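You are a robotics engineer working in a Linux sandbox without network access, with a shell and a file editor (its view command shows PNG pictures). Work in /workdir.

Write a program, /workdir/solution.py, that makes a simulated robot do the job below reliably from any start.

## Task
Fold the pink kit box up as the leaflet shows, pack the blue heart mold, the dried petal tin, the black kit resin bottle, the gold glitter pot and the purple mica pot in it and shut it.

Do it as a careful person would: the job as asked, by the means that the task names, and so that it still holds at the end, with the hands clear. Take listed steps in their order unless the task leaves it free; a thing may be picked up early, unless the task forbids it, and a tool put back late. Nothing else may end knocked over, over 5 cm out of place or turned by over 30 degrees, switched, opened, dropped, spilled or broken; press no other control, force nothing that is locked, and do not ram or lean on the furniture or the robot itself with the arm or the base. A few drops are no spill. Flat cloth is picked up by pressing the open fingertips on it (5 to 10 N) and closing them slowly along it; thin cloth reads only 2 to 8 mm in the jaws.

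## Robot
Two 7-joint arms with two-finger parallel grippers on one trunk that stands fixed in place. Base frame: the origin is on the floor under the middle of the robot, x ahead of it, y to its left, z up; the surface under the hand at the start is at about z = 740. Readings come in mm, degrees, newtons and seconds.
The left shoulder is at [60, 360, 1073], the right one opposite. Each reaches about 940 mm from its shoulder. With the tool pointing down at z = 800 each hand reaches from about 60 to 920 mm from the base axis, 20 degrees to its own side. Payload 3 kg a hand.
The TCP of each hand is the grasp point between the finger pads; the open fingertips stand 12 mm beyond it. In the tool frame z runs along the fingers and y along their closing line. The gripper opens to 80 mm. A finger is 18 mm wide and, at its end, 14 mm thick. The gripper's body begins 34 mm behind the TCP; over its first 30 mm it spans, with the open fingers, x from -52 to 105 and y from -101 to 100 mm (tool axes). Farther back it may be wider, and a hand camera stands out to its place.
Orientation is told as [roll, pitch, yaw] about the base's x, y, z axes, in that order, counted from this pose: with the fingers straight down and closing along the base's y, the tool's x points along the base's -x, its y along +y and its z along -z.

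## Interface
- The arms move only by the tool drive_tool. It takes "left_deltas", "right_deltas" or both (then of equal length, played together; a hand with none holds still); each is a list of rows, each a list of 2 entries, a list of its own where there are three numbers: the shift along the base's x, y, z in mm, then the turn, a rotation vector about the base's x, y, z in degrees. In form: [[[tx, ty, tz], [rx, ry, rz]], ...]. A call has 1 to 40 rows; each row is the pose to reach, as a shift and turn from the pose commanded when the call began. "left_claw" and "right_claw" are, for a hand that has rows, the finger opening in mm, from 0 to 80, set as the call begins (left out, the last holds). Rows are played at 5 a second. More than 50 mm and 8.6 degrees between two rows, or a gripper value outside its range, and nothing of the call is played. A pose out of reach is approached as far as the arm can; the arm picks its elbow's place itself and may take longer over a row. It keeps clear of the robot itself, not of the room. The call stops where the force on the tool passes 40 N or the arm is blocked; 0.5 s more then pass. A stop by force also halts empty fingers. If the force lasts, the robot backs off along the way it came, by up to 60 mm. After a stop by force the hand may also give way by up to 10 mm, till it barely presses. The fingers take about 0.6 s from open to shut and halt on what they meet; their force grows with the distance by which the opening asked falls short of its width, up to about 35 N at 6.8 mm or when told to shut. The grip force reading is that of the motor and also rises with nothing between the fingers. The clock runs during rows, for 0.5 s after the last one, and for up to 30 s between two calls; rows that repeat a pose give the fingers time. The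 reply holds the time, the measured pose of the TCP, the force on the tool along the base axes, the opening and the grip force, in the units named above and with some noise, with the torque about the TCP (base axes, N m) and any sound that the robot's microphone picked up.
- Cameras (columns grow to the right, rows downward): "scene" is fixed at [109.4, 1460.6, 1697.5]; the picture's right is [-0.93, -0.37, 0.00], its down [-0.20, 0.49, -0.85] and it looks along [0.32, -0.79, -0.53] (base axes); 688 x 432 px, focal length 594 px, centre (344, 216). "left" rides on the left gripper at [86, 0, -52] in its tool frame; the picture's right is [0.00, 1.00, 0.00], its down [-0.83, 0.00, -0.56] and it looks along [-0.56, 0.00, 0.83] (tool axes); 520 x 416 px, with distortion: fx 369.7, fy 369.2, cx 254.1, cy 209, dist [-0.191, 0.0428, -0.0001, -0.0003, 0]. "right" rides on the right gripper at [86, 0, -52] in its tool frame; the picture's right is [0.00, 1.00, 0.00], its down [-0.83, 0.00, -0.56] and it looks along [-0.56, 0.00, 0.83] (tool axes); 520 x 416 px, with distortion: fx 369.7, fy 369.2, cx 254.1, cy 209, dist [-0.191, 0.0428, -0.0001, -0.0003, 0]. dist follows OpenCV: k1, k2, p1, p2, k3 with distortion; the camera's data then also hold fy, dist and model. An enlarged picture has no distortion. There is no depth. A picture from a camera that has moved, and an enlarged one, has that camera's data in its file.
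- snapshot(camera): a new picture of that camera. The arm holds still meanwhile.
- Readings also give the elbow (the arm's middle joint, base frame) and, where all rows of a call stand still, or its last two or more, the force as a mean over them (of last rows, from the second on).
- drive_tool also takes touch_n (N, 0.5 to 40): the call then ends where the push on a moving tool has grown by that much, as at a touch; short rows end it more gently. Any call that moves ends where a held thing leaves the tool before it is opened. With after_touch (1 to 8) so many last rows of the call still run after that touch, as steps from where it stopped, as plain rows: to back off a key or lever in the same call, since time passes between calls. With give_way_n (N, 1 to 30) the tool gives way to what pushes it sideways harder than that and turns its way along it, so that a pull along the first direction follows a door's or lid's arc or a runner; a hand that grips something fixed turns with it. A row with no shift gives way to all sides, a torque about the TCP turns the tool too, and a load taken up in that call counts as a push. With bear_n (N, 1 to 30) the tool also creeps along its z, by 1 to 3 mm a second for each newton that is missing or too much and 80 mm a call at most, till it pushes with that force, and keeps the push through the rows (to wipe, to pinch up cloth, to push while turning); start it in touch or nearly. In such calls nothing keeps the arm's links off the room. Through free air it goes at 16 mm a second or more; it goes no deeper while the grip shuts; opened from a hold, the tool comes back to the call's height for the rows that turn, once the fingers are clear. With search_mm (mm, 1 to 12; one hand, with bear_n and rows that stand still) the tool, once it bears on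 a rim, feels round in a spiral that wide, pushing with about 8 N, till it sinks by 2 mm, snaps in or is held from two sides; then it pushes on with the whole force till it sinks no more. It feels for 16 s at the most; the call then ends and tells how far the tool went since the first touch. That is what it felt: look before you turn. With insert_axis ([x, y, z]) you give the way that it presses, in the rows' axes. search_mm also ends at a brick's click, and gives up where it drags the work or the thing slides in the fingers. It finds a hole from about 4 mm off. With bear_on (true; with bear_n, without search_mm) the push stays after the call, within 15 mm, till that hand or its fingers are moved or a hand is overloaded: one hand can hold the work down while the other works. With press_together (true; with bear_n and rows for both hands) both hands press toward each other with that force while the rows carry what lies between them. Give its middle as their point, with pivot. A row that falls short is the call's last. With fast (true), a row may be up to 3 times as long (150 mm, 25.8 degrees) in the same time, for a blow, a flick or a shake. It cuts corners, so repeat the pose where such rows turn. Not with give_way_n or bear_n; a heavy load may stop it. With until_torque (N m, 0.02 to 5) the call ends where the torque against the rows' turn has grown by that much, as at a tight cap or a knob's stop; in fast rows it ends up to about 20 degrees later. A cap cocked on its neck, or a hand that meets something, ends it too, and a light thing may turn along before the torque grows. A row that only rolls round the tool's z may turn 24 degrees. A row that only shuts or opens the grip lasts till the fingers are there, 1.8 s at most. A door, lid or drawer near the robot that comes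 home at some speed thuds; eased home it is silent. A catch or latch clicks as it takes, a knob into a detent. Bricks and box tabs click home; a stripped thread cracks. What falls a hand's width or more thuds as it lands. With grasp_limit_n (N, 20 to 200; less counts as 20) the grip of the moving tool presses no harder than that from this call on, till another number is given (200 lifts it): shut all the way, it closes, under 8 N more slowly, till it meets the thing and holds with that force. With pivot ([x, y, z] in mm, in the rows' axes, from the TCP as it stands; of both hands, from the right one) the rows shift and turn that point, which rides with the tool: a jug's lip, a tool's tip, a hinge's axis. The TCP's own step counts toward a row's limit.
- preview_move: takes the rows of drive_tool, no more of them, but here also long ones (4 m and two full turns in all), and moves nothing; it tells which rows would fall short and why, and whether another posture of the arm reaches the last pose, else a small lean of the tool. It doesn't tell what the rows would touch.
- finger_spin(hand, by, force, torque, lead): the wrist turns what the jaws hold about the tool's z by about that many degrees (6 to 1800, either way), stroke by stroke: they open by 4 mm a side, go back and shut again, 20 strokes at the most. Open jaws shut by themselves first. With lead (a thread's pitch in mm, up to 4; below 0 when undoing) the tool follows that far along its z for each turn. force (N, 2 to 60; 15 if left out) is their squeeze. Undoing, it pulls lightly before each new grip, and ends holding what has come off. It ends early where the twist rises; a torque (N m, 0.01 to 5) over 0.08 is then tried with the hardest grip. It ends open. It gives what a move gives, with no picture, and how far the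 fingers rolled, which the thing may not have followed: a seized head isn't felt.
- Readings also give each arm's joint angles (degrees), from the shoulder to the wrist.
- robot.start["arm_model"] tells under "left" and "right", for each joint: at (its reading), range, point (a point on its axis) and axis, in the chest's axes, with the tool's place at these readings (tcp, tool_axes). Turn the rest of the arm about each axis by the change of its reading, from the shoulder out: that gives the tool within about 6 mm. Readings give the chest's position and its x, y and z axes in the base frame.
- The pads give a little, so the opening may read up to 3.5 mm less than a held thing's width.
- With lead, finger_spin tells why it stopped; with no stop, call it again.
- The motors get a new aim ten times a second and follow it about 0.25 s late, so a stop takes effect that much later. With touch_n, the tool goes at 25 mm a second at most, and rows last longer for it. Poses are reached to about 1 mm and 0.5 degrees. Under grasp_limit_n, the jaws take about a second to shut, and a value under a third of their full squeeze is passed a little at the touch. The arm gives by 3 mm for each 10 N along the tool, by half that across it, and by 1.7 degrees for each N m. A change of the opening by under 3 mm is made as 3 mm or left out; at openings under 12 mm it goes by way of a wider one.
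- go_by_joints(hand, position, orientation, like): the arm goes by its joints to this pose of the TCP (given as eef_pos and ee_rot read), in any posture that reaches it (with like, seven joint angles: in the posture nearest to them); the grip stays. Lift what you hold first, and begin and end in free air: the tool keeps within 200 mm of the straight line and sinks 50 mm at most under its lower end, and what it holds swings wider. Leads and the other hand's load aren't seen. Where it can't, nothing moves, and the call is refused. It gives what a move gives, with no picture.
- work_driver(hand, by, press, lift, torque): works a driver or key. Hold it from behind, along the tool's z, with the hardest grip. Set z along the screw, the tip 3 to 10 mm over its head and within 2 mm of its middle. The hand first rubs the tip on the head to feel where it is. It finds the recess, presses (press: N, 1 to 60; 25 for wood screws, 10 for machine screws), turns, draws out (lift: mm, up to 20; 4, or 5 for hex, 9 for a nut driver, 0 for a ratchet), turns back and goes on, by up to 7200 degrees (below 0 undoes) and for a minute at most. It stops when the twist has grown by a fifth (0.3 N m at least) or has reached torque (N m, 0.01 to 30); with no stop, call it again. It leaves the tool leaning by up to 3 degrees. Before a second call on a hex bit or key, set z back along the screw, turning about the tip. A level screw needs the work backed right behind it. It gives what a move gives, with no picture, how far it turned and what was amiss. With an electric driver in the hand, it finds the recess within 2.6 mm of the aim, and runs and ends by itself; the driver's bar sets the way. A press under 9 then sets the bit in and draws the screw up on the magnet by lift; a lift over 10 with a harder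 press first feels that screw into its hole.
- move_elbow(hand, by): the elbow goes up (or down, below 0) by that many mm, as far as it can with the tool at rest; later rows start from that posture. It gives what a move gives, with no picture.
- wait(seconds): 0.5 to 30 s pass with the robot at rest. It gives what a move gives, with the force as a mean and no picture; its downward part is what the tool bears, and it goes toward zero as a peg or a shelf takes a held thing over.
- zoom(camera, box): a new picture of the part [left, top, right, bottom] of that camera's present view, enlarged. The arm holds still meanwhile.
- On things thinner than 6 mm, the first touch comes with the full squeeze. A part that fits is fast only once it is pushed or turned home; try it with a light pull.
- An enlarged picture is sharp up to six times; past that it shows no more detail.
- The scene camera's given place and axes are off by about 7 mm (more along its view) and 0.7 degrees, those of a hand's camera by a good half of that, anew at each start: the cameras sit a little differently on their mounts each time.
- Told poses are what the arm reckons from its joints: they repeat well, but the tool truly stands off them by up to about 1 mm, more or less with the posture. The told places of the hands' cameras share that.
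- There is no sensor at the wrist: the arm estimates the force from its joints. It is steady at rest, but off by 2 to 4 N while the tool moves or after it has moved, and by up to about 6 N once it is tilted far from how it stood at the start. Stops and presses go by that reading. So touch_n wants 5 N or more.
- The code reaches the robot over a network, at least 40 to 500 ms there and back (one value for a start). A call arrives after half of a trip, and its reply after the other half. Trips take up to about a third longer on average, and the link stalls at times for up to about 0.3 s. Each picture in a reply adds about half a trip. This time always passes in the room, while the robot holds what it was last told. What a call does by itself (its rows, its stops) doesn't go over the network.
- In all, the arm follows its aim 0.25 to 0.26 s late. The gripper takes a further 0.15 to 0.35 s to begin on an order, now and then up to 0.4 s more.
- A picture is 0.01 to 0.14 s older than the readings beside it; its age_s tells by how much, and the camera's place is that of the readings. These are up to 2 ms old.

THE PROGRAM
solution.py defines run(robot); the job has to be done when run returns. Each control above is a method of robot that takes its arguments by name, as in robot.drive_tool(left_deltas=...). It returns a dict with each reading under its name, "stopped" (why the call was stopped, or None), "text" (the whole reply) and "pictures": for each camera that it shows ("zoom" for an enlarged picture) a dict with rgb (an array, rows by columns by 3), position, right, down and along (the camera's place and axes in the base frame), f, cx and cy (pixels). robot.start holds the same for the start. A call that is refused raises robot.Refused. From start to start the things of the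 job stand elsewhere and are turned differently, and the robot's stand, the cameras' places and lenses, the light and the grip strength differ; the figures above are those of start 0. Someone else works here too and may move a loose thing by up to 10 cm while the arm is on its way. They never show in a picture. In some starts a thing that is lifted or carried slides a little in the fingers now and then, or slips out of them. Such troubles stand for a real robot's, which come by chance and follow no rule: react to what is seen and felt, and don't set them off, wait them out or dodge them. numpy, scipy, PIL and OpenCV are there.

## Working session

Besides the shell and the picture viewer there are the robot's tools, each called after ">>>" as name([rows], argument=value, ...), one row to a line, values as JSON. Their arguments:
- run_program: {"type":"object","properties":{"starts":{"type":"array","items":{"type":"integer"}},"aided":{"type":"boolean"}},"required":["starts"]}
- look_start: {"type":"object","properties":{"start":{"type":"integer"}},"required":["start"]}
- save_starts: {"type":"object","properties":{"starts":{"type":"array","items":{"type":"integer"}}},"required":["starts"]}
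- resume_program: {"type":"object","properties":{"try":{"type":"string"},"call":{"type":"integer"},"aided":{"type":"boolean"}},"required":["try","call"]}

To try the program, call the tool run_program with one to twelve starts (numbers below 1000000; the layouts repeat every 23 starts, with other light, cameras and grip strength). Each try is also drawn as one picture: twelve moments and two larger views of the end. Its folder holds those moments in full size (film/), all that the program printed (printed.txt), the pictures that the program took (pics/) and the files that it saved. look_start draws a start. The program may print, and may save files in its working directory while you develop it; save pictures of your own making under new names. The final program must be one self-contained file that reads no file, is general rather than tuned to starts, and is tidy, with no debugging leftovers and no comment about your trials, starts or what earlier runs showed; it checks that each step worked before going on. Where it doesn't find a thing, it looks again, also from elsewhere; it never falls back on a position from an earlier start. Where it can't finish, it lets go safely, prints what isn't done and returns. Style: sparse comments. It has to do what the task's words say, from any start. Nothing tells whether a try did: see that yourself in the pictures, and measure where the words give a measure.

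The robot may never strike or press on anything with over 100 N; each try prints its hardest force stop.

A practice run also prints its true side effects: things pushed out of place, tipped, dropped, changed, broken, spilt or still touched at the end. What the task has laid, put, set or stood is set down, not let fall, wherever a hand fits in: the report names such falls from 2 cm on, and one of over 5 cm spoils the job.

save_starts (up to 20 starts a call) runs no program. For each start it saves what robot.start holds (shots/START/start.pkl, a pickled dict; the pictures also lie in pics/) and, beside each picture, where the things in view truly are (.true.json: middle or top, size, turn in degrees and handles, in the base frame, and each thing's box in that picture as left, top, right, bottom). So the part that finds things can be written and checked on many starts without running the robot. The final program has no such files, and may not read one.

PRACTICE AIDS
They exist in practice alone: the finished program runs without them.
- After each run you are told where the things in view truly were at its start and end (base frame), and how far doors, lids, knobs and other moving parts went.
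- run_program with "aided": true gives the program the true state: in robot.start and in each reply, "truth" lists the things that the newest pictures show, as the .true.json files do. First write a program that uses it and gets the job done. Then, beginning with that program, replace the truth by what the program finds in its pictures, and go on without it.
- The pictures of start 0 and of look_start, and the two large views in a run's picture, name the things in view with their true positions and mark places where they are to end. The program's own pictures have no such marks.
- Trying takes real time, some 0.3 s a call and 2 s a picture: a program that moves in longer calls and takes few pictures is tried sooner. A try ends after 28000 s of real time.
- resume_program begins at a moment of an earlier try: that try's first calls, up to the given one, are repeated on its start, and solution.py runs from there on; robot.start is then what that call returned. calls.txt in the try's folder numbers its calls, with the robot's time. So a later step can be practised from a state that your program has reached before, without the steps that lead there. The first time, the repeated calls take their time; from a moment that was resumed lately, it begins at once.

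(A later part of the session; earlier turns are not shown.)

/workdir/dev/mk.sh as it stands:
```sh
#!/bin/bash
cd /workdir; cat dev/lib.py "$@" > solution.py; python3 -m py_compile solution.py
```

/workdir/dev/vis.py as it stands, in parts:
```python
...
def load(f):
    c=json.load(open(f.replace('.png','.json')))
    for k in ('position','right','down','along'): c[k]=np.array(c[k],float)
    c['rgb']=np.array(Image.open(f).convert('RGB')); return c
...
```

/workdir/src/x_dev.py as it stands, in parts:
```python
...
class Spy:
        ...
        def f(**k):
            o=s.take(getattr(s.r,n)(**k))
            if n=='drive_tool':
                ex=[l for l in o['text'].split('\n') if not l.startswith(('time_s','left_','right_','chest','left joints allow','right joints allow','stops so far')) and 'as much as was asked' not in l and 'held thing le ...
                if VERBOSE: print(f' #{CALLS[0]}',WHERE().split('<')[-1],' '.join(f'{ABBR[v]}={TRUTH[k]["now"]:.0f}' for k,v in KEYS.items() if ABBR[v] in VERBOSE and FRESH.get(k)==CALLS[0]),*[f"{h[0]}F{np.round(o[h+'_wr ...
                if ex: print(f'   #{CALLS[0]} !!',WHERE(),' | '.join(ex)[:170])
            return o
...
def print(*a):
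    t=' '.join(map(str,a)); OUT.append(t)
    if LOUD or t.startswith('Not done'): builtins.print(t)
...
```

```bash
cd /workdir; cat src/d_job.py
```

```text
FOLDING_PLACE = Frame((595, 215, TABLE), -8)
PACKING_PLACE = Frame((598, 82, TABLE), -9)


class Job:
    def __init__(self, robot):
        self.arms = Arms(robot)
        self.eyes = Eyes(robot, self.arms)

    @property
    def box(self):
        return self.eyes.box

    @property
    def angle(self):
        return self.eyes.angle

    def look(self, y=0):
        """Withdraws both hands and measures the box anew, around the line y of its frame."""
        self.arms.lift(*HANDS)
        centre = self.box.point(0, y)
        views = {h: view(centre + Y * 95 * SIGN[h], -30 * SIGN[h], 320) for h in HANDS}
        self.arms.go({h: [at_least(moved(self.arms.aim[h], Y * 25 * SIGN[h]), TABLE + 170), v]
                      for h, v in views.items()}, dict.fromkeys(HANDS, 80), step=45, swing=8, hold=2)
        self.arms.sync(*HANDS)
        self.eyes.track()

    def crease(self, hand, edge, length, start, top):
        """Lifts a panel by its cut edge and folds it over to `top`, while the other hand pins the card.
        edge(r, z) is the pose with the fingers' leading lower edge r outside the hinge, z above the table."""
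        arms = self.arms
        floor = 3
        if start < 35:
            floor += arms.land(hand, edge(length + 7, 3))
        arms.pin(OTHER[hand])

        def follow(points, **options):
            arms.go({hand: [edge(r, z + floor) for r, z in points]}, **options)

        def arc(radius, angles):
            return [(radius * cos(a), radius * sin(a)) for a in angles]

        def behind(angles):
            return [((length - 6) * cos(a) + 1.5 * sin(a) - 3, 1.5 + (length - 6) * sin(a) - 1.5 * cos(a))
                    for a in angles]

        # The edge creeps off the fingertips as it rises, so a second pass takes it from below.
        path = []
        if start < 10:
            follow(arc(length - 7, (0, 0, 0, 0, 3, 10, 20, 30, 40)), step=4, hold=0)
            path = [(length + 8, 22), (length + 8, 6)]
        if start < 35:
            path += [(length + 4, 2), (length - 9, 2)] + arc(length - 9, (3, 8, 18, 33))
        path += arc(length - 13, (55,)) + arc(length - 11, (78,))
        follow(path + behind(a for a in (90, 105, 120, 135, 145, 155, 165, 175) if a <= top), step=4)
        if top > 160:
            arms.bear(hand, 14)
        follow(behind(a for a in (160, 140, 120, 100) if a < top) + [(10, length + 15)], step=12, hold=0)

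    def raise_side(self, side, hand):
        box, k = self.box, SIGN[hand]
        start = self.angle['side', side]

        def edge(r, z):
            return box.pose(side * (91.5 + FINGER + r), 58 * k, z, -90 * k, 0, 15 * k)

        self.arms.reach({hand: edge(60, 14 if start < 35 else 40),
                         OTHER[hand]: box.pose(-12 * side, -60 * k, 12, 0, 0, -15 * k)}, dict.fromkeys(HANDS, 0))
        self.crease(hand, edge, 52, start, 175)
        self.look()

    def slide_by_side(self, hand, goal):
        arms, box, k = self.arms, self.box, SIGN[hand]

        def wall(frame, x):
            return frame.pose(x, 58 * k, 30, -90 * k, 0, 15 * k)

        middle = -91.5 - 40 * cos(self.angle['side', -1])
        arms.go({OTHER[hand]: moved(arms.aim[OTHER[hand]], Y * -90 * k)}, hold=0)
        arms.reach({hand: wall(box, middle)}, {hand: 50})
        arms.go({hand: wall(box, -91.5)}, {hand: 0}, step=2, hold=3)
        arms.go({hand: wall(goal, -91.5)}, step=8, swing=2)
        arms.grip(hand, 40)
        self.eyes.box = goal
        self.look()

    def fold_ear(self, side, hand):
        arms, box, k, gap = self.arms, self.box, SIGN[hand], 56

        def pad(x, y, z):
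            return box.pose(side * (x + gap / 2), k * y, z, -90 * k, 0, 15 * k)

        arms.reach({hand: pad(150, 120, 13), OTHER[hand]: box.pose(0, -102 * k, 12, 0, 0, -15 * k)},
                   {hand: gap, OTHER[hand]: 0})
        arms.pin(OTHER[hand], 16)
        # Pushed low and far from its hinge, the ear does not tip the side wall over.
        sweep = [pad(91.5 - 47 * sin(a), 92 + 47 * cos(a), 12) for a in (-40, -20, 0, 20, 40, 60, 80)]
        arms.go({hand: sweep + [pad(46, 84, 16), pad(50, 68, 20), pad(53, 56, 21)]}, step=9)
        # The outer finger backs the side wall while the inner one presses the ear against it.
        arms.go({hand: pad(84 - gap / 2, 56, 21)}, {hand: 19}, step=8, hold=3)
        arms.go({hand: [pad(50, 56, 21), pad(50, 80, 22), pad(50, 90, 40), pad(50, 95, 70)]}, {hand: gap},
                step=12, hold=0)
        self.look()

    def reach_front(self, pose, width):
        self.arms.reach({'left': self.box.pose(-21, 55, 14, -31, 3, 14), 'right': pose}, {'left': 0, 'right': width})

    def crease_inner_wall(self):
        arms, box = self.arms, self.box

        def edge(r, z, lean=0):
            return box.pose(20, -139.5 - r, z, 0, 0, -lean, FINGER)

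        def behind(a, lean, r=46):
            return edge(r * cos(a) + 1.5 * sin(a) - 3, 1.5 + r * sin(a) - 1.5 * cos(a), lean)

        self.reach_front(edge(66.5, 13), 0)
        floor = arms.land('right', edge(64.5, 0))
        arms.pin('left')
        rise = [(50.5, 0)] * 4 + [(50.5, 2), (50, 10), (48.5, 20), (44.5, 30), (37.5, 38), (25.5, 42), (10.5, 45)]
        arms.go({'right': [edge(r, z + floor) for r, z in rise]}, step=3, hold=0)
        arms.go({'right': [behind(90, 5), behind(110, 10), behind(130, 14), behind(145, 15)]}, step=4, hold=2)
        arms.go({'right': [behind(120, 12, 50), behind(100, 10, 55), edge(10.5, 70, 10)]}, step=12, hold=0)
        self.look(-30)

    def roll_front(self):
        arms, box = self.arms, self.box

        def pinch(a):
            lean = 10 - a / 5
            return box.pose(20, -86.5 - 53 * cos(a) - 33 * sin(lean), 1.5 + 53 * sin(a) + 33 * cos(lean), 0, 0, -lean)

        def pad(out, z, lean, width):
            return box.pose(20, -86.5 - out, z, 0, 0, -lean, -width / 2)

        def push(a):
            return pad(44 * cos(a), 1.5 + 44 * sin(a), 38, 80)

        self.reach_front(pinch(0), 60)
        arms.pin('left')
        arms.grip('right', 0)
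        arms.go({'right': [pinch(a) for a in (15, 30, 40, 50)]}, step=5)
        arms.go({'right': [pad(80, 60, 10, 80), pad(75, 25, 38, 80), pad(62, 13, 38, 80)]}, {'right': 80}, step=12)
        # The outer finger raises the front wall, no further than upright, where it would lever the ears;
        # the inner one rolls the inner wall down.
        arms.go({'right': [pad(44, 13, 38, 80)] + [push(a) for a in (25, 40, 55, 70, 80, 85)]},
                step=4, swing=3, hold=2)
        for out, z, lean, width in (3.5, 45, 38, 42), (3.5, 33, 35, 42), (3, 26, 28, 36), (2.5, 22, 20, 30), (2, 20, 15, 24):
            arms.go({'right': pad(out, z, lean, width)}, {'right': width}, step=8, swing=3, hold=2)
        arms.lift('left')
        arms.go({'left': moved(arms.aim['left'], vec(0, 90, 20))}, hold=0)
        arms.go({'right': pad(2, 14, 0, 24)}, step=3, swing=3, hold=0)
        self.latch()

    def latch(self):
        """Squeezes the double wall; rocking the hand walks the tabs over the floor into their slots."""
        arms, box = self.arms, self.box
        arms.clicks = 0
        arms.go({'right': box.pose(20, -78, 14)}, {'right': 0}, step=3, hold=2)
        for _ in range(4):
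            arms.go({'right': [box.pose(20, -80, 14, 0, 0, lean) for lean in (8, -8, -8, 3)]}, swing=3)
            if arms.width('right') < 11.5:
                break
        arms.grip('right', 36)
        print('   latch', _, arms.clicks)
        self.look()

    def slide_by_front(self, goal):
        arms = self.arms
        arms.reach({'right': self.box.pose(20, -83, 20)}, {'right': 40})
        arms.grip('right', 0)
        arms.go({'right': goal.pose(20, -83, 20)}, step=10, swing=2)
        arms.grip('right', 40)
        self.eyes.box = goal
        self.look(130)

    def crease_on_lid(self, edge, length, start, top):
        self.arms.reach({'left': edge(length + 8, 14 if start < 35 else 36),
                         'right': self.box.pose(0, 178, 14, 90, 0, -20)}, dict.fromkeys(HANDS, 0))
        self.crease('left', edge, length, start, top)
        self.look(130)

    def crease_wing(self, side):
        box = self.box
        self.crease_on_lid(lambda r, z: box.pose(side * (86.5 + FINGER + r), 264, z, -90, 0, 15),
                           44, self.angle['wing', side], 175)

    def crease_flap(self):
        """The flap keeps much of its spring: that is what holds the lid shut."""
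        box = self.box
        self.crease_on_lid(lambda r, z: box.pose(0, 309 + r, z, -90), 44.5, self.angle['flap'], 105)

    def raise_back(self):
        arms, box = self.arms, self.box

        def flap(a, out=0):
            lean = 25 - 0.72 * a
            return box.pose(0, 86.5 + 211.5 * cos(a) + 24 * sin(lean) + out, 1.5 + 211.5 * sin(a) + 24 * cos(lean),
                            0, 0, lean)

        arms.reach({'left': flap(0, 5), 'right': box.pose(-25, -83, 33, 0, -27)}, {'left': 70, 'right': 40})
        arms.go({'left': flap(0)}, dict.fromkeys(HANDS, 0), step=3, hold=3)
        arms.go({'left': [flap(a) for a in (10, 20, 30, 45, 60, 75, 85, 93, 93, 80, 65, 52)]}, step=12, swing=4)
        arms.go(claws={'left': 60, 'right': 40}, hold=3)
        arms.go({h: moved(arms.aim[h], Z * 60) for h in HANDS}, hold=0)
        self.look()

    def pack(self, name):
        arms, box = self.arms, self.box
        width, (x, y), heading = GOODS[name]
        thing = self.eyes.find(name)
        arms.go({'right': [at_least(arms.aim['right'], TABLE + 125), thing.pose(0, 0, 110)]}, {'right': width + 24},
                step=45, swing=8)
        thing = self.eyes.find(name, True)
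        arms.go({'right': thing.pose(0, 0, 35)})
        thing = self.eyes.find(name, True)
        arms.go({'right': [thing.pose(0, 0, 30), thing.pose(0, 0, 8)]}, step=10)
        held = arms.grip('right', 0, grasp_limit_n=25)
        stop = arms.go({'right': [thing.pose(0, 0, 70), box.pose(x, y, 78, heading), box.pose(x, y, 40, heading),
                           box.pose(x, y, 22, heading)]}, carrying=True)
        arms.go({'right': box.pose(x, y, 9.5, heading)}, step=3, hold=0, touch_n=7, carrying=True)
        print('  ', name, held, stop, arms.width('right'), arms.pose('right')[0][2] - 752)
        arms.grip('right', held + 8)
        arms.lift('right')
        self.eyes.snap('right')

    def shut(self):
        arms, box = self.arms, self.box

        def on_lid(back, lid, along, lean):
            total = back + lid
            y = 86.5 + 53.2 * cos(back) + along * cos(total) + 1.5 * sin(total)
            z = 1.5 + 53.2 * sin(back) + along * sin(total) - 1.5 * cos(total)
            return box.pose(0, y, z, 0, 0, lean, -40 - FINGER * np.clip((190 - total - lean) / 20, 0, 1))

        def astride(opening):
            """The rear finger on the back wall, the front one on the lid."""
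            leans = np.arange(0, 80, 0.1)
            clear = np.minimum(*[(2 - span * cos(leans)) * sin(opening) + (span * sin(leans) - 12.7) * cos(opening)
                                 for span in (80, 80 + FINGER)])
            return box.pose(0, 88.5, 42, 0, 0, leans[np.argmax(clear > 1.5)], 40)

        def before(y, z, lean=40):
            return box.pose(0, y, z, 90, 0, -lean)

        back, lid = self.angle['back'], self.angle['lid']
        under = moved(on_lid(back, lid, 140, 50), box.axes @ vec(0, 60, 0))
        arms.go({'left': at_least(moved(under, Y * 20), TABLE + 230)}, step=45, swing=8, hold=0, grasp_limit_n=200)
        arms.reach({'left': under, 'right': before(-99, 35, 30)}, {'left': 80, 'right': 0})
        # Drawing the lid outward while pushing it makes the back wall rise first.
        arms.go({'left': [on_lid(back, lid, 140, 50), on_lid(45, 20, 140, 50), on_lid(60, 22, 141, 50),
                          on_lid(75, 24, 142, 50), on_lid(88, 27, 143, 50), on_lid(86, 32, 110, 50),
                          on_lid(84, 36, 80, 52)]}, step=10, swing=4)
        arms.go({'left': [astride(a) for a in (52, 45, 37)]}, step=6, swing=3)
        arms.go({'right': [before(-130, 60), before(-135, 105)]})
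        arms.go({'left': [astride(28), astride(19)]}, step=6, swing=3)
        arms.go({'right': [before(-105, 98), before(-95, 87), before(-85, 78), before(-76, 72)]}, step=5, hold=2)
        arms.go({'left': astride(11)}, step=4, swing=2)
        arms.go({'right': [before(-100, 80), before(-150, 130)]}, step=15)
        arms.go({'left': [astride(5), astride(-1)]}, step=3, swing=2, hold=2)
        arms.go({'left': moved(astride(10), box.axes @ vec(0, 10, 10))}, step=20, hold=0)
        self.look()

    def until(self, what, done, step, *args, attempts=3):
        for _ in range(attempts):
            if done():
                return
            try:
                step(*args)
            except Jam as jam:
                print(f'{what}: {jam}')
                self.look()
        if not done():
            raise GiveUp(what)

    def placed_at(self, goal):
        return np.linalg.norm(self.box.origin - goal.origin) < 20 and abs(self.box.yaw - goal.yaw) < 5

    def work(self):
        self.eyes.begin()
        self.look()
        hand = 'left' if self.box.yaw < 5 else 'right'
        self.until('raising the near side', lambda: self.angle['side', -1] > 76, self.raise_side, -1, hand)
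        self.until('moving the blank', lambda: self.placed_at(FOLDING_PLACE), self.slide_by_side, hand, FOLDING_PLACE)
        self.until('raising the far side', lambda: self.angle['side', 1] > 76, self.raise_side, 1, 'left')
        for hand in HANDS:
            for side in 1, -1:
                self.until('folding an ear', lambda: self.angle['ear', side, SIGN[hand]] > 72, self.fold_ear, side, hand)
        self.until('creasing the inner wall', lambda: self.angle['top'] + self.angle['inner'] > 55, self.crease_inner_wall)
        self.until('rolling the front wall', lambda: self.angle['front'] > 85, self.roll_front, attempts=1)
        self.until('moving the tray', lambda: self.placed_at(PACKING_PLACE), self.slide_by_front, PACKING_PLACE)
        for side in 1, -1:
            self.until('folding a wing', lambda: self.angle['wing', side] > 88, self.crease_wing, side)
        self.until('folding the flap', lambda: self.angle['flap'] > 40, self.crease_flap)
        self.until('raising the back wall', lambda: self.angle['back'] + self.angle['lid'] > 20, self.raise_back)
        self.arms.go({'left': self.box.pose(-60, 330, 230, 0, 0, 10)}, step=45, swing=8)
        for name in GOODS:
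            self.pack(name)
        self.look()
        self.until('shutting the lid', lambda: self.angle['back'] + self.angle['lid'] > 172, self.shut, attempts=1)


def run(robot):
    job = Job(robot)
    try:
        job.work()
    except (GiveUp, Jam) as failure:
        print('Not done:', failure)
```

```bash
cd /workdir; cat src/c_truth.py src/x_dev.py src/y_exp.py; cat mk.sh
```

```text
GOODS={'blue heart mold':(48,(-29,-37),90),'dried petal tin':(40,(37,-32),90),'black kit resin bottle':(30,(-43,30),90),'gold glitter pot':(40,(38,25),90),'purple mica pot':(40,(-2,47),0)}
CAM=vec(86,0,-52); ALONG=unit(vec(-0.56,0,0.83))
def view(target,yaw,distance,pitch=0):
    axes=turn(Z,yaw)@turn(Y,pitch)@TOOL_DOWN
    return target-axes@(ALONG*distance+CAM),axes
class Eyes:
    def __init__(s,robot,arms): s.robot,s.arms=robot,arms; s.angle={k:0 for k in KEYS.values()}; s.box=None
    def snap(s,*hands):
        for h in hands: SNAP(s,h)
    def track(s):
        s.snap(*HANDS); s.box=TRUEBOX(); s.angle.update(TRUEANGLES()); REPORT()
    def begin(s):
        c=vec(650,185,TABLE); SHOWN.update({n:TRUTH[n]['centre'] for n in GOODS if n in TRUTH})
        s.arms.go({h:view(c+Y*110*SIGN[h],-25*SIGN[h],480) for h in HANDS},dict.fromkeys(HANDS,80),step=45,swing=8,hold=2); s.track()
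        for yaw,dist,pitch in (75,300,0),(-10,240,10),(10,330,-15):
            s.arms.go({h:view(s.box.point(0,50+160*SIGN[h]),-yaw*SIGN[h],dist,pitch) for h in HANDS},step=45,swing=8,hold=2); s.track()
    def find(s,name,close=False):
        if not close: s.arms.go({'right':[at_least(s.arms.aim['right'],TABLE+150),view(vec(670,-150,TABLE),0,400,10)]},{'right':80},step=45,swing=8,hold=2)
        s.snap('right'); t=TRUTH[name]
        if SHOWN.get(name) and np.linalg.norm(vec(*t['centre'])-SHOWN[name])>3: print('   MOVED',name,close,SHOWN[name],t['centre'])
        SHOWN[name]=t['centre']
        return Frame((*t['centre'][:2],t['foot_top_z'][0]),t['yaw']+90+wrap(0,180)+ (0) if 'pot' not in name else 0) if 'pot' in name else Frame((*t['centre'][:2],t['foot_top_z'][0]),wrap(t['yaw']+90,90 if 'mold' in name else 180))


# ---- dev only
import sys,pickle,time
np.set_printoptions(suppress=True,linewidth=200,precision=1)
KEYS={'left side':('side',-1),'right side':('side',1),'left front ear':('ear',-1,-1),'right front ear':('ear',1,-1),'left back ear':('ear',-1,1),'right back ear':('ear',1,1),'front wall':'front','wall top':'top','inner wall':'inner','back wall':'back','lid':'lid','left lid wing':('wing',-1),'right lid wing':('wing',1),'lid flap':'flap'}
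ABBR=dict(zip(KEYS.values(),'LS RS LF RF LB RB FW WT IW BW LID LW RW FL'.split()))
VERBOSE=[]; TRUTH={}; LOG=[]; CALLS=[0]; FRESH={}; SHOWN={}
class Spy:
    def __init__(s,r): s.r=r; s.start=r.start; s.Refused=r.Refused; s.take(r.start); CALLS[0]=0
    def take(s,o):
        CALLS[0]+=1
        for t in o.get('truth') or []: n=t['name'].replace('pink kit box ',''); TRUTH[n]=t; FRESH[n]=CALLS[0]
        return o
    def __getattr__(s,n):
        def f(**k):
            o=s.take(getattr(s.r,n)(**k))
            if n=='drive_tool':
                ex=[l for l in o['text'].split('\n') if not l.startswith(('time_s','left_','right_','chest','left joints allow','right joints allow','stops so far')) and 'as much as was asked' not in l and 'held thing left' not in l]
                if VERBOSE: print(f' #{CALLS[0]}',WHERE().split('<')[-1],' '.join(f'{ABBR[v]}={TRUTH[k]["now"]:.0f}' for k,v in KEYS.items() if ABBR[v] in VERBOSE and FRESH.get(k)==CALLS[0]),*[f"{h[0]}F{np.round(o[h+'_wrist_force']).astype(int).tolist()} w{o[h+'_width']} g{o[h+'_gripper_force']:.0f}" for h in HANDS if h in VERBOSE],TRUTH['pink kit box']['centre'][:2],TRUTH['pink kit box']['yaw'],TRUTH['pink kit box']['tilt'] or '')
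                if ex: print(f'   #{CALLS[0]} !!',WHERE(),' | '.join(ex)[:170])
            return o
        return f
def WHERE():
    f=sys._getframe(1); w=[]
    while f:
        if f.f_code.co_name not in ('f','drive','go','run','until','work','follow','WHERE','SNAP','snap','track','REPORT','<module>','rows2') and f.f_code.co_filename==WHERE.__code__.co_filename: w.append(f'{f.f_code.co_name}:{f.f_lineno}')
        f=f.f_back
    return '<'.join(w[:2])
PIV={'back wall':(0,86.6),'right side':(91.5,0),'left side':(-91.5,0),'front wall':(0,-86.6)}
def TRUEBOX():
    t=TRUTH['pink kit box']; A=[(0,0)];B=[t['centre'][:2]]
    for k,v in PIV.items():
        if k in TRUTH and FRESH[k]>=CALLS[0]-1: A.append(v);B.append(TRUTH[k]['pivot'][:2])
    A=np.array(A,float);B=np.array(B,float); yaw=t['yaw']
    if len(A)>=4:
        a=A-A.mean(0);c=B-B.mean(0); yaw=(yaw+2*np.degrees(np.arctan2((a[:,0]*c[:,1]-a[:,1]*c[:,0]).sum(),(a*c).sum())))/3
    return Frame((*(B-A@turn(Z,yaw)[:2,:2].T).mean(0),TABLE),yaw)
def TRUEANGLES(): return {v:TRUTH[k]['now'] for k,v in KEYS.items() if k in TRUTH}
def REPORT():
    B=TRUEBOX(); A=TRUEANGLES(); w=WHERE()
    ch=' '.join(f'{ABBR[k]}={a:.0f}' for k,a in A.items() if abs(a-SHOWN.get(k,0))>2); SHOWN.update({k:a for k,a in A.items() if abs(a-SHOWN.get(k,0))>2})
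    if 'begin' not in w: print(f'#{CALLS[0]}',w.split('<')[-1].split(':')[0],ch,f'box {B.origin[0]:.0f},{B.origin[1]:.0f},{B.yaw:.1f}')
def SNAP(s,h):
    o=s.robot.snapshot(camera=h)
    if h not in o['pictures']: return
    p=dict(o['pictures'][h]); p['rgb']=cv2.imencode('.png',p['rgb'])[1]
    LOG.append(dict(hand=h,pic=p,where=WHERE(),call=CALLS[0],reply={k:v for k,v in o.items() if k not in('pictures','truth')},last={k:v for k,v in s.arms.last.items() if k not in('pictures','truth')},truth=dict(TRUTH),fresh=dict(FRESH)))
_run=run
import builtins
OUT=[]
def print(*a):
    t=' '.join(map(str,a)); OUT.append(t)
    if LOUD or t.startswith('Not done'): builtins.print(t)
LOUD=False
def run(robot):
    try: _run(Spy(robot))
    finally:
        open('out.txt','w').write('\n'.join(OUT)+'\n')
        if LOG: pickle.dump(LOG,open('log.pkl','wb'))
LOUD=True
def work(s):
    s.eyes.box=TRUEBOX(); s.angle.update(TRUEANGLES())
    arms,box=s.arms,s.box; side=-1; L=44
    edge=lambda r, z: box.pose(side * (86.5 + FINGER + r), 264, z, -90, 0, 15)
    arms.reach({'left': edge(L + 8, 14),'right': box.pose(0, 178, 14, 90, 0, -20)}, dict.fromkeys(HANDS, 0))
    fl=3+arms.land('left', edge(L + 7, 3)); print('floor',fl,arms.pose('left')[0])
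    arms.pin('right')
    VERBOSE.extend('LW LID left right'.split())
    for pts in ([(L,0)],[(L-7,0)]*2,[((L-7)*cos(a),(L-7)*sin(a)) for a in (3,10)],[((L-7)*cos(a),(L-7)*sin(a)) for a in (20,30,40)]):
        arms.go({'left':[edge(r,z+fl) for r,z in pts]},step=4,hold=0)
        print('     ',box.local(arms.pose('left')[0])-box.local(edge(0,fl)[0]),box.local(arms.pose('right')[0]),box.local(vec(*TRUTH['left lid wing']['pivot'])))
    VERBOSE.clear(); s.look(130)
Job.work=work
#!/bin/bash
cd /workdir; (cd src; cat "$@") > solution.py; python3 -m py_compile solution.py
```

```bash
cd /workdir; cat dev/vis.py; cat mont.py; python3 -c "
import pickle
L=pickle.load(open('runs/046_start1/log.pkl','rb'))
for i,e in enumerate(L): print(i,e['hand'][0],e['call'],e['where'].split('<')[-1],end=' | ')
print()
e=L[20]; print({k:v for k,v in e['pic'].items() if k!='rgb'})
for k,t in e['truth'].items(): print(k,t)
"; ls runs | tail -40 | tr '\n' ' '
```

```text
import numpy as np, cv2, json
from PIL import Image
def load(f):
    c=json.load(open(f.replace('.png','.json')))
    for k in ('position','right','down','along'): c[k]=np.array(c[k],float)
    c['rgb']=np.array(Image.open(f).convert('RGB')); return c
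def project(c,P):
    d=np.asarray(P,float)-c['position']; z=d@c['along']; x=d@c['right']/z; y=d@c['down']/z
    if 'dist' in c:
        k1,k2,p1,p2,k3=c['dist']; r2=x*x+y*y; s=1+k1*r2+k2*r2*r2+k3*r2**3
        x,y=x*s+2*p1*x*y+p2*(r2+2*x*x),y*s+p1*(r2+2*y*y)+2*p2*x*y
    return np.stack([c['cx']+c['f']*x,c['cy']+c.get('fy',c['f'])*y],-1)
def ortho(c,o,ex,ey,xr,yr,res):
    xs=np.arange(xr[0],xr[1],res); ys=np.arange(yr[1],yr[0],-res)
    P=np.array(o,float)+xs[None,:,None]*np.array(ex,float)+ys[:,None,None]*np.array(ey,float)
    uv=(project(c,P)-0.5).astype(np.float32)
    return cv2.remap(c['rgb'],uv[...,0],uv[...,1],cv2.INTER_CUBIC)
def grid(im,xr,yr,res,step=10):
    o=im.copy()
    for x in range(int(np.ceil(xr[0]/step))*step,int(xr[1]),step):
        u=int(round((x-xr[0])/res)); cv2.line(o,(u,0),(u,im.shape[0]),(0,0,255) if x%50==0 else (0,120,0),1)
    for y in range(int(np.ceil(yr[0]/step))*step,int(yr[1]),step):
        v=int(round((yr[1]-y)/res)); cv2.line(o,(0,v),(im.shape[1],v),(0,0,255) if y%50==0 else (0,120,0),1)
    o=cv2.addWeighted(o,0.3,im,0.7,0)
    for x in range(int(np.ceil(xr[0]/50))*50,int(xr[1]),50): cv2.putText(o,str(x),(int((x-xr[0])/res),12),0,0.45,(255,255,0),1)
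    for y in range(int(np.ceil(yr[0]/50))*50,int(yr[1]),50): cv2.putText(o,str(y),(0,int((yr[1]-y)/res)),0,0.45,(255,255,0),1)
    return o
import sys
from PIL import Image
out=sys.argv[1]; cols=int(sys.argv[2]); fs=sys.argv[3:]
ims=[Image.open(f).convert('RGB') for f in fs]
W=max(i.size[0] for i in ims);H=max(i.size[1] for i in ims)
rows=(len(ims)+cols-1)//cols
M=Image.new('RGB',(W*cols,H*rows))
for i,im in enumerate(ims): M.paste(im,((i%cols)*W,(i//cols)*H))
M.save(out)
0 l 2 begin:217 | 1 r 3 begin:217 | 2 l 5 begin:219 | 3 r 6 begin:219 | 4 l 8 begin:219 | 5 r 9 begin:219 | 6 l 11 begin:219 | 7 r 12 begin:219 | 8 l 15 look:253 | 9 r 16 look:253 | 10 l 29 raise_side:297 | 11 r 30 raise_side:297 | 12 l 38 slide_by_side:312 | 13 r 39 slide_by_side:312 | 14 l 52 raise_side:297 | 15 r 53 raise_side:297 | 16 l 62 fold_ear:330 | 17 r 63 fold_ear:330 | 18 l 72 fold_ear:330 | 19 r 73 fold_ear:330 | 20 l 82 fold_ear:330 | 21 r 83 fold_ear:330 | 22 l 92 fold_ear:330 | 23 r 93 fold_ear:330 | 24 l 104 crease_inner_wall:351 | 25 r 105 crease_inner_wall:351 | 26 l 126 latch:393 | 27 r 127 latch:393 | 28 l 134 slide_by_front:402 | 29 r 135 slide_by_front:402 | 30 l 148 crease_on_lid:408 | 31 r 149 crease_on_lid:408 | 32 l 162 crease_on_lid:408 | 33 r 163 crease_on_lid:408 | 34 l 174 crease_on_lid:408 | 35 r 175 crease_on_lid:408 | 36 l 184 raise_back:433 | 37 r 185 raise_back:433 | 38 r 188 pack:438 | 39 r 190 pack:441 | 40 r 192 pack:443 | 41 r 199 pack:452 | 42 r 201 pack:438 | 43 r 203 pack:441 | 44 r 205 pack:443 | 45 r 212 pack:452 | 46 r 214 pack:438 | 47 r 216 pack:441 | 48 r 218 pack:443 | 49 r 225 pack:452 | 50 r 227 pack:438 | 51 r 229 pack:441 | 52 r 231 pack:443 | 53 r 238 pack:452 | 54 r 240 pack:438 | 55 r 242 pack:441 | 56 r 244 pack:443 | 57 r 251 pack:452 | 58 l 254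 look:253 | 59 r 255 look:253 | 60 l 263 look:253 | 61 r 264 look:253 | 
{'position': array([ 438.1,  400.5, 1006.2]), 'right': array([0.4998, 0.8661, 0.0012]), 'down': array([ 0.7166, -0.4142,  0.5612]), 'along': array([ 0.4865, -0.2796, -0.8277]), 'f': 369.7, 'cx': 254.1, 'cy': 209.0, 'fy': 369.2, 'dist': array([-1.91e-01,  4.28e-02, -1.00e-04, -3.00e-04,  0.00e+00]), 'model': 'radial', 'age_s': 0.024}
pink kit box {'name': 'pink kit box', 'centre': [591.0, 218.0, 742.0], 'size': [183.0, 173.0, 3.0], 'yaw': -6.0, 'tilt': 0, 'foot_top_z': [740.0, 743.0]}
blue heart mold {'name': 'blue heart mold', 'centre': [776.0, -189.0, 757.0], 'size': [48.0, 48.0, 18.0], 'yaw': -96.0, 'tilt': 0, 'foot_top_z': [748.0, 766.0]}
inside {'name': 'pink kit box inside', 'top': [591.0, 220.0, 743.0], 'size': [156.0, 136.0], 'yaw': -6.0}
dried petal tin {'name': 'dried petal tin', 'centre': [646.0, -187.0, 757.0], 'size': [40.0, 62.0, 18.0], 'yaw': -88.0, 'tilt': 0, 'foot_top_z': [748.0, 766.0]}
black kit resin bottle {'name': 'black kit resin bottle', 'centre': [772.0, -104.0, 758.0], 'size': [30.0, 72.0, 20.0], 'yaw': -87.0, 'tilt': 0, 'foot_top_z': [748.0, 768.0]}
gold glitter pot {'name': 'gold glitter pot', 'centre': [682.0, -102.0, 759.0], 'size': [40.0, 40.0, 22.0], 'yaw': -81.0, 'tilt': 0, 'foot_top_z': [748.0, 770.0]}
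purple mica pot {'name': 'purple mica pot', 'centre': [597.0, -107.0, 759.0], 'size': [40.0, 40.0, 22.0], 'yaw': -99.0, 'tilt': 0, 'foot_top_z': [748.0, 770.0]}
kit goods board {'name': 'kit goods board', 'centre': [687.0, -145.0, 744.0], 'size': [180.0, 280.0, 8.0], 'yaw': -91.0, 'tilt': 0, 'foot_top_z': [740.0, 748.0]}
front wall {'name': 'pink kit box front wall', 'centre': [579.0, 106.0, 742.0], 'moves': 'turns', 'axis': [-0.99, 0.1, 0.0], 'pivot': [582.0, 132.0, 741.0], 'now': 0.1, 'shut_open': [90.0, 0.0]}
left side {'name': 'pink kit box left side', 'centre': [498.0, 228.0, 768.0], 'moves': 'turns', 'axis': [0.1, 0.99, 0.0], 'pivot': [500.0, 228.0, 742.0], 'now': 84.9, 'shut_open': [90.0, 0.0]}
wall top {'name': 'pink kit box wall top', 'centre': [576.0, 76.0, 742.0], 'moves': 'turns', 'axis': [-0.99, 0.1, 0.0], 'pivot': [577.0, 80.0, 742.0], 'now': 0.3, 'shut_open': [90.0, 0.0]}
left front ear {'name': 'pink kit box left front ear', 'centre': [468.0, 125.0, 766.0], 'handles': [[453.0, 109.0, 754.0]], 'moves': 'turns', 'axis': [-0.09, 0.01, 1.0], 'pivot': [489.0, 145.0, 769.0], 'now': -39.7, 'shut_open': [90.0, 0.0]}
right side {'name': 'pink kit box right side', 'centre': [684.0, 209.0, 768.0], 'moves': 'turns', 'axis': [-0.1, -0.99, 0.0], 'pivot': [682.0, 209.0, 742.0], 'now': 85.9, 'shut_open': [90.0, 0.0]}
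inner wall {'name': 'pink kit box inner wall', 'centre': [573.0, 47.0, 742.0], 'handles': [[571.0, 29.0, 742.0]], 'moves': 'turns', 'axis': [-0.99, 0.1, 0.0], 'pivot': [576.0, 73.0, 742.0], 'now': -0.0, 'shut_open': [90.0, 0.0]}
back wall {'name': 'pink kit box back wall', 'centre': [603.0, 331.0, 741.0], 'moves': 'turns', 'axis': [0.99, -0.1, 0.0], 'pivot': [600.0, 304.0, 742.0], 'now': -0.0, 'shut_open': [90.0, 0.0]}
right front ear {'name': 'pink kit box right front ear', 'centre': [646.0, 125.0, 770.0], 'handles': [[623.0, 124.0, 767.0]], 'moves': 'turns', 'axis': [-0.07, 0.01, -1.0], 'pivot': [675.0, 126.0, 769.0], 'now': 82.4, 'shut_open': [90.0, 0.0]}
left back ear {'name': 'pink kit box left back ear', 'centre': [536.0, 312.0, 771.0], 'handles': [[559.0, 312.0, 762.0]], 'moves': 'turns', 'axis': [0.09, -0.01, -1.0], 'pivot': [506.0, 311.0, 769.0], 'now': 82.7, 'shut_open': [90.0, 0.0]}
left lid wing {'name': 'pink kit box left lid wing', 'centre': [507.0, 453.0, 742.0], 'handles': [[492.0, 467.0, 742.0]], 'moves': 'turns', 'axis': [0.1, 0.99, 0.0], 'pivot': [528.0, 448.0, 741.0], 'now': 0.1, 'shut_open': [90.0, 0.0]}
lid flap {'name': 'pink kit box lid flap', 'centre': [789.0, 520.0, 741.0], 'handles': [[795.0, 533.0, 741.0]], 'moves': 'turns', 'axis': [0.93, -0.38, 0.0], 'pivot': [781.0, 499.0, 741.0], 'now': 0.0, 'shut_open': [90.0, 0.0]}
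lid {'name': 'pink kit box lid', 'centre': [614.0, 438.0, 741.0], 'moves': 'turns', 'axis': [0.99, -0.1, 0.0], 'pivot': [606.0, 357.0, 741.0], 'now': 0.0, 'shut_open': [90.0, 0.0]}
right lid wing {'name': 'pink kit box right lid wing', 'centre': [721.0, 431.0, 742.0], 'handles': [[739.0, 442.0, 742.0]], 'moves': 'turns', 'axis': [-0.1, -0.99, 0.0], 'pivot': [700.0, 430.0, 741.0], 'now': 0.1, 'shut_open': [90.0, 0.0]}
right back ear {'name': 'pink kit box right back ear', 'centre': [664.0, 299.0, 770.0], 'handles': [[642.0, 304.0, 767.0]], 'moves': 'turns', 'axis': [0.07, -0.01, 1.0], 'pivot': [693.0, 291.0, 769.0], 'now': 81.5, 'shut_open': [90.0, 0.0]}
016_start0 017_start1 018_start1 019_start1 020_start1 021_start1 022_start5 023_start5 024_start5 025_start5 026_start5 027_start5 028_start5 029_start5 030_start5 031_start5 032_start5 033_start5 034_start5 035_start5 036_start5 037_start5 038_start5 039_start5 040_start5 041_start5 042_start0 042_start8 043_start8 044_start8 045_start8 046_start1 046_start12 046_start15 046_start19 046_start2 046_start3 046_start7 046_start9 047_start7 
```

```bash
cd /workdir; cat > dev/data.py <<'E'
import pickle, cv2, numpy as np
def log(run):
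    L=pickle.load(open(f'/workdir/runs/{run}/log.pkl','rb'))
    for e in L: e['pic']['rgb']=cv2.imdecode(e['pic']['rgb'],1)
    return L
def mont(ims,cols,out,scale=1):
    H=max(i.shape[0] for i in ims);W=max(i.shape[1] for i in ims); rows=-(-len(ims)//cols)
    M=np.zeros((H*rows,W*cols,3),np.uint8)
    for i,im in enumerate(ims): M[i//cols*H:i//cols*H+im.shape[0],i%cols*W:i%cols*W+im.shape[1]]=im
    if scale!=1: M=cv2.resize(M,None,fx=scale,fy=scale,interpolation=cv2.INTER_AREA)
    cv2.imwrite(out,M[...,::-1])
E
python3 -c "
import sys; sys.path.insert(0,'dev')
from data import *
L=log('046_start1')
mont([L[i]['pic']['rgb'] for i in (0,1,8,9,14,15,22,23,24,25,26,27,34,35,36,37)],4,'pics/a.png',0.9)
"
```

```text
(no output)
```

View /workdir/pics/a.png

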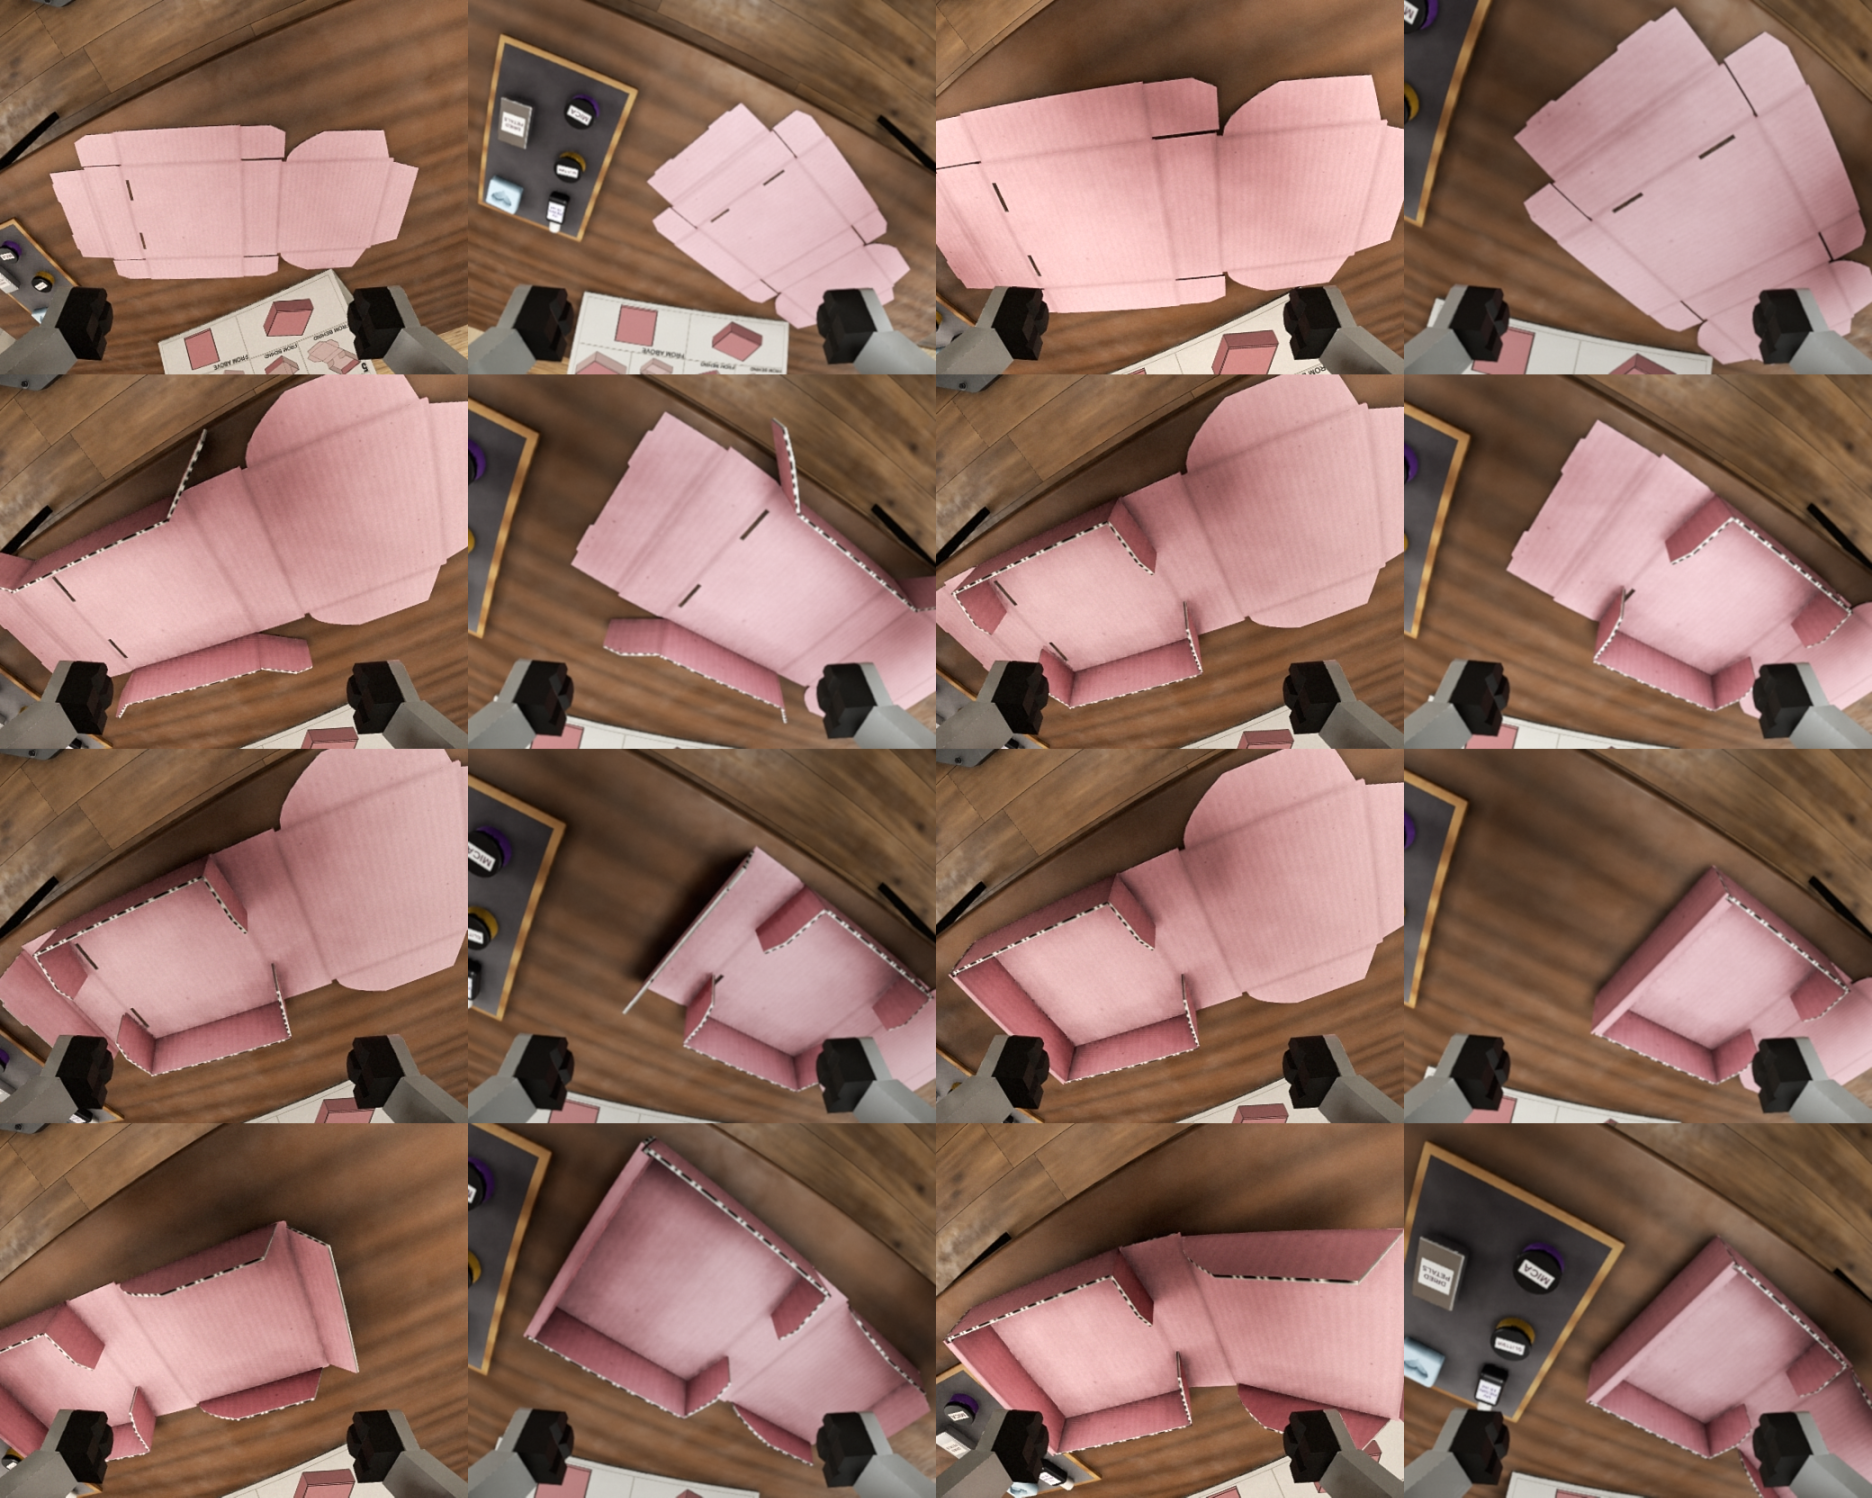

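```bash
cd /workdir; python3 -c "
import sys; sys.path.insert(0,'dev')
from data import *
import pickle,glob
ims=[]
for n in range(20):
    s=pickle.load(open(f'shots/{n}/start.pkl','rb'))
    r=[]
    for h in ('left','right'):
        p=s['pictures'][h]; im=p['rgb'].astype(float); M=im[...,0]+im[...,2]-2*im[...,1]
        pk=(M>0.5*np.percentile(M,97))
        r.append(f\"{p['rgb'].shape[:2]} f{p['f']:.0f} k{p['dist'][0]:.2f} M p30/50/97 {np.percentile(M,[30,50,97]).round()} pink{np.median(im[pk],0)} \")
    print(n,*r)
for run,i in (('046_start2',22),('046_start3',23),('046_start7',24),('046_start9',25),('046_start12',14),('046_start15',35),('042_start0',-1),('042_start0',-2),('042_start8',9),('046_start19',8),('046_start1',58),('046_start1',59)):
    im=log(run)[i]['pic']['rgb']; f=im.astype(float); M=cv2.GaussianBlur(f[...,0]+f[...,2]-2*f[...,1],(0,0),0.7)
    ims+= [im,np.repeat(np.clip(M*2.5+40,0,255).astype(np.uint8)[...,None],3,2)]
mont(ims,6,'pics/a.png',0.62)
"
```

```text
0 (416, 520) f370 k-0.19 M p30/50/97 [ 6. 10. 53.] pink[227. 193. 197.]  (416, 520) f370 k-0.19 M p30/50/97 [ 3.  8. 17.] pink[136. 112.  92.] 
1 (416, 520) f370 k-0.19 M p30/50/97 [ 9. 14. 59.] pink[210. 157. 156.]  (416, 520) f370 k-0.19 M p30/50/97 [ 4.  7. 12.] pink[104.  78.  59.] 
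2 (416, 520) f370 k-0.19 M p30/50/97 [ 0.  4. 35.] pink[216. 201. 211.]  (416, 520) f370 k-0.19 M p30/50/97 [ 3.  8. 33.] pink[215. 188. 194.] 
3 (416, 520) f370 k-0.19 M p30/50/97 [11. 15. 65.] pink[233. 187. 194.]  (416, 520) f370 k-0.19 M p30/50/97 [ 3.  8. 40.] pink[234. 197. 196.] 
4 (416, 520) f370 k-0.19 M p30/50/97 [ 8. 13. 50.] pink[237. 203. 204.]  (416, 520) f370 k-0.19 M p30/50/97 [-1.  2. 12.] pink[134. 101.  73.] 
5 (416, 520) f370 k-0.19 M p30/50/97 [10. 16. 54.] pink[210. 176. 184.]  (416, 520) f370 k-0.19 M p30/50/97 [ 2. 10. 38.] pink[233. 199. 203.] 
6 (416, 520) f370 k-0.19 M p30/50/97 [ 3.  5. 46.] pink[208. 175. 177.]  (416, 520) f370 k-0.19 M p30/50/97 [ 0.  3. 33.] pink[225. 190. 189.] 
7 (416, 520) f370 k-0.19 M p30/50/97 [12. 24. 56.] pink[234. 192. 193.]  (416, 520) f370 k-0.19 M p30/50/97 [ 2. 10. 17.] pink[154. 115.  84.] 
8 (416, 520) f370 k-0.19 M p30/50/97 [12. 15. 55.] pink[224. 181. 182.]  (416, 520) f370 k-0.19 M p30/50/97 [ 5. 11. 38.] pink[244. 206. 205.] 
9 (416, 520) f370 k-0.19 M p30/50/97 [ 8. 13. 53.] pink[237. 199. 202.]  (416, 520) f370 k-0.19 M p30/50/97 [-4.  2. 26.] pink[211. 185. 183.] 
10 (416, 520) f370 k-0.19 M p30/50/97 [14. 20. 69.] pink[242. 195. 204.]  (416, 520) f370 k-0.19 M p30/50/97 [10. 13. 22.] pink[144. 104.  77.] 
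11 (416, 520) f370 k-0.19 M p30/50/97 [ 7. 10. 45.] pink[197. 158. 154.]  (416, 520) f370 k-0.19 M p30/50/97 [-4.  2. 26.] pink[240. 207. 199.] 
12 (416, 520) f370 k-0.19 M p30/50/97 [ 6. 10. 49.] pink[178. 138. 138.]  (416, 520) f370 k-0.19 M p30/50/97 [ 3.  8. 41.] pink[226. 186. 188.] 
13 (416, 520) f370 k-0.19 M p30/50/97 [ 9. 34. 54.] pink[234. 192. 189.]  (416, 520) f370 k-0.19 M p30/50/97 [-6.  0. 14.] pink[225. 190. 186.] 
14 (416, 520) f370 k-0.19 M p30/50/97 [ 6.  9. 59.] pink[240. 199. 205.]  (416, 520) f370 k-0.19 M p30/50/97 [-4.  0. 29.] pink[234. 207. 210.] 
15 (416, 520) f370 k-0.19 M p30/50/97 [ 6.  9. 50.] pink[225. 193. 197.]  (416, 520) f370 k-0.19 M p30/50/97 [ 1.  6. 26.] pink[190. 155. 156.] 
16 (416, 520) f370 k-0.19 M p30/50/97 [ 7. 38. 56.] pink[193. 156. 168.]  (416, 520) f370 k-0.19 M p30/50/97 [ 0.  4. 12.] pink[114.  92.  73.] 
17 (416, 520) f370 k-0.19 M p30/50/97 [ 6. 10. 50.] pink[204. 171. 176.]  (416, 520) f370 k-0.19 M p30/50/97 [ 0.  4. 11.] pink[119.  90.  66.] 
18 (416, 520) f370 k-0.19 M p30/50/97 [ 7. 32. 54.] pink[216. 182. 189.]  (416, 520) f370 k-0.19 M p30/50/97 [-1.  4. 24.] pink[251. 224. 230.] 
19 (416, 520) f370 k-0.19 M p30/50/97 [ 2.  7. 45.] pink[179. 149. 156.]  (416, 520) f370 k-0.19 M p30/50/97 [ 0.  4. 35.] pink[242. 209. 210.] 
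```

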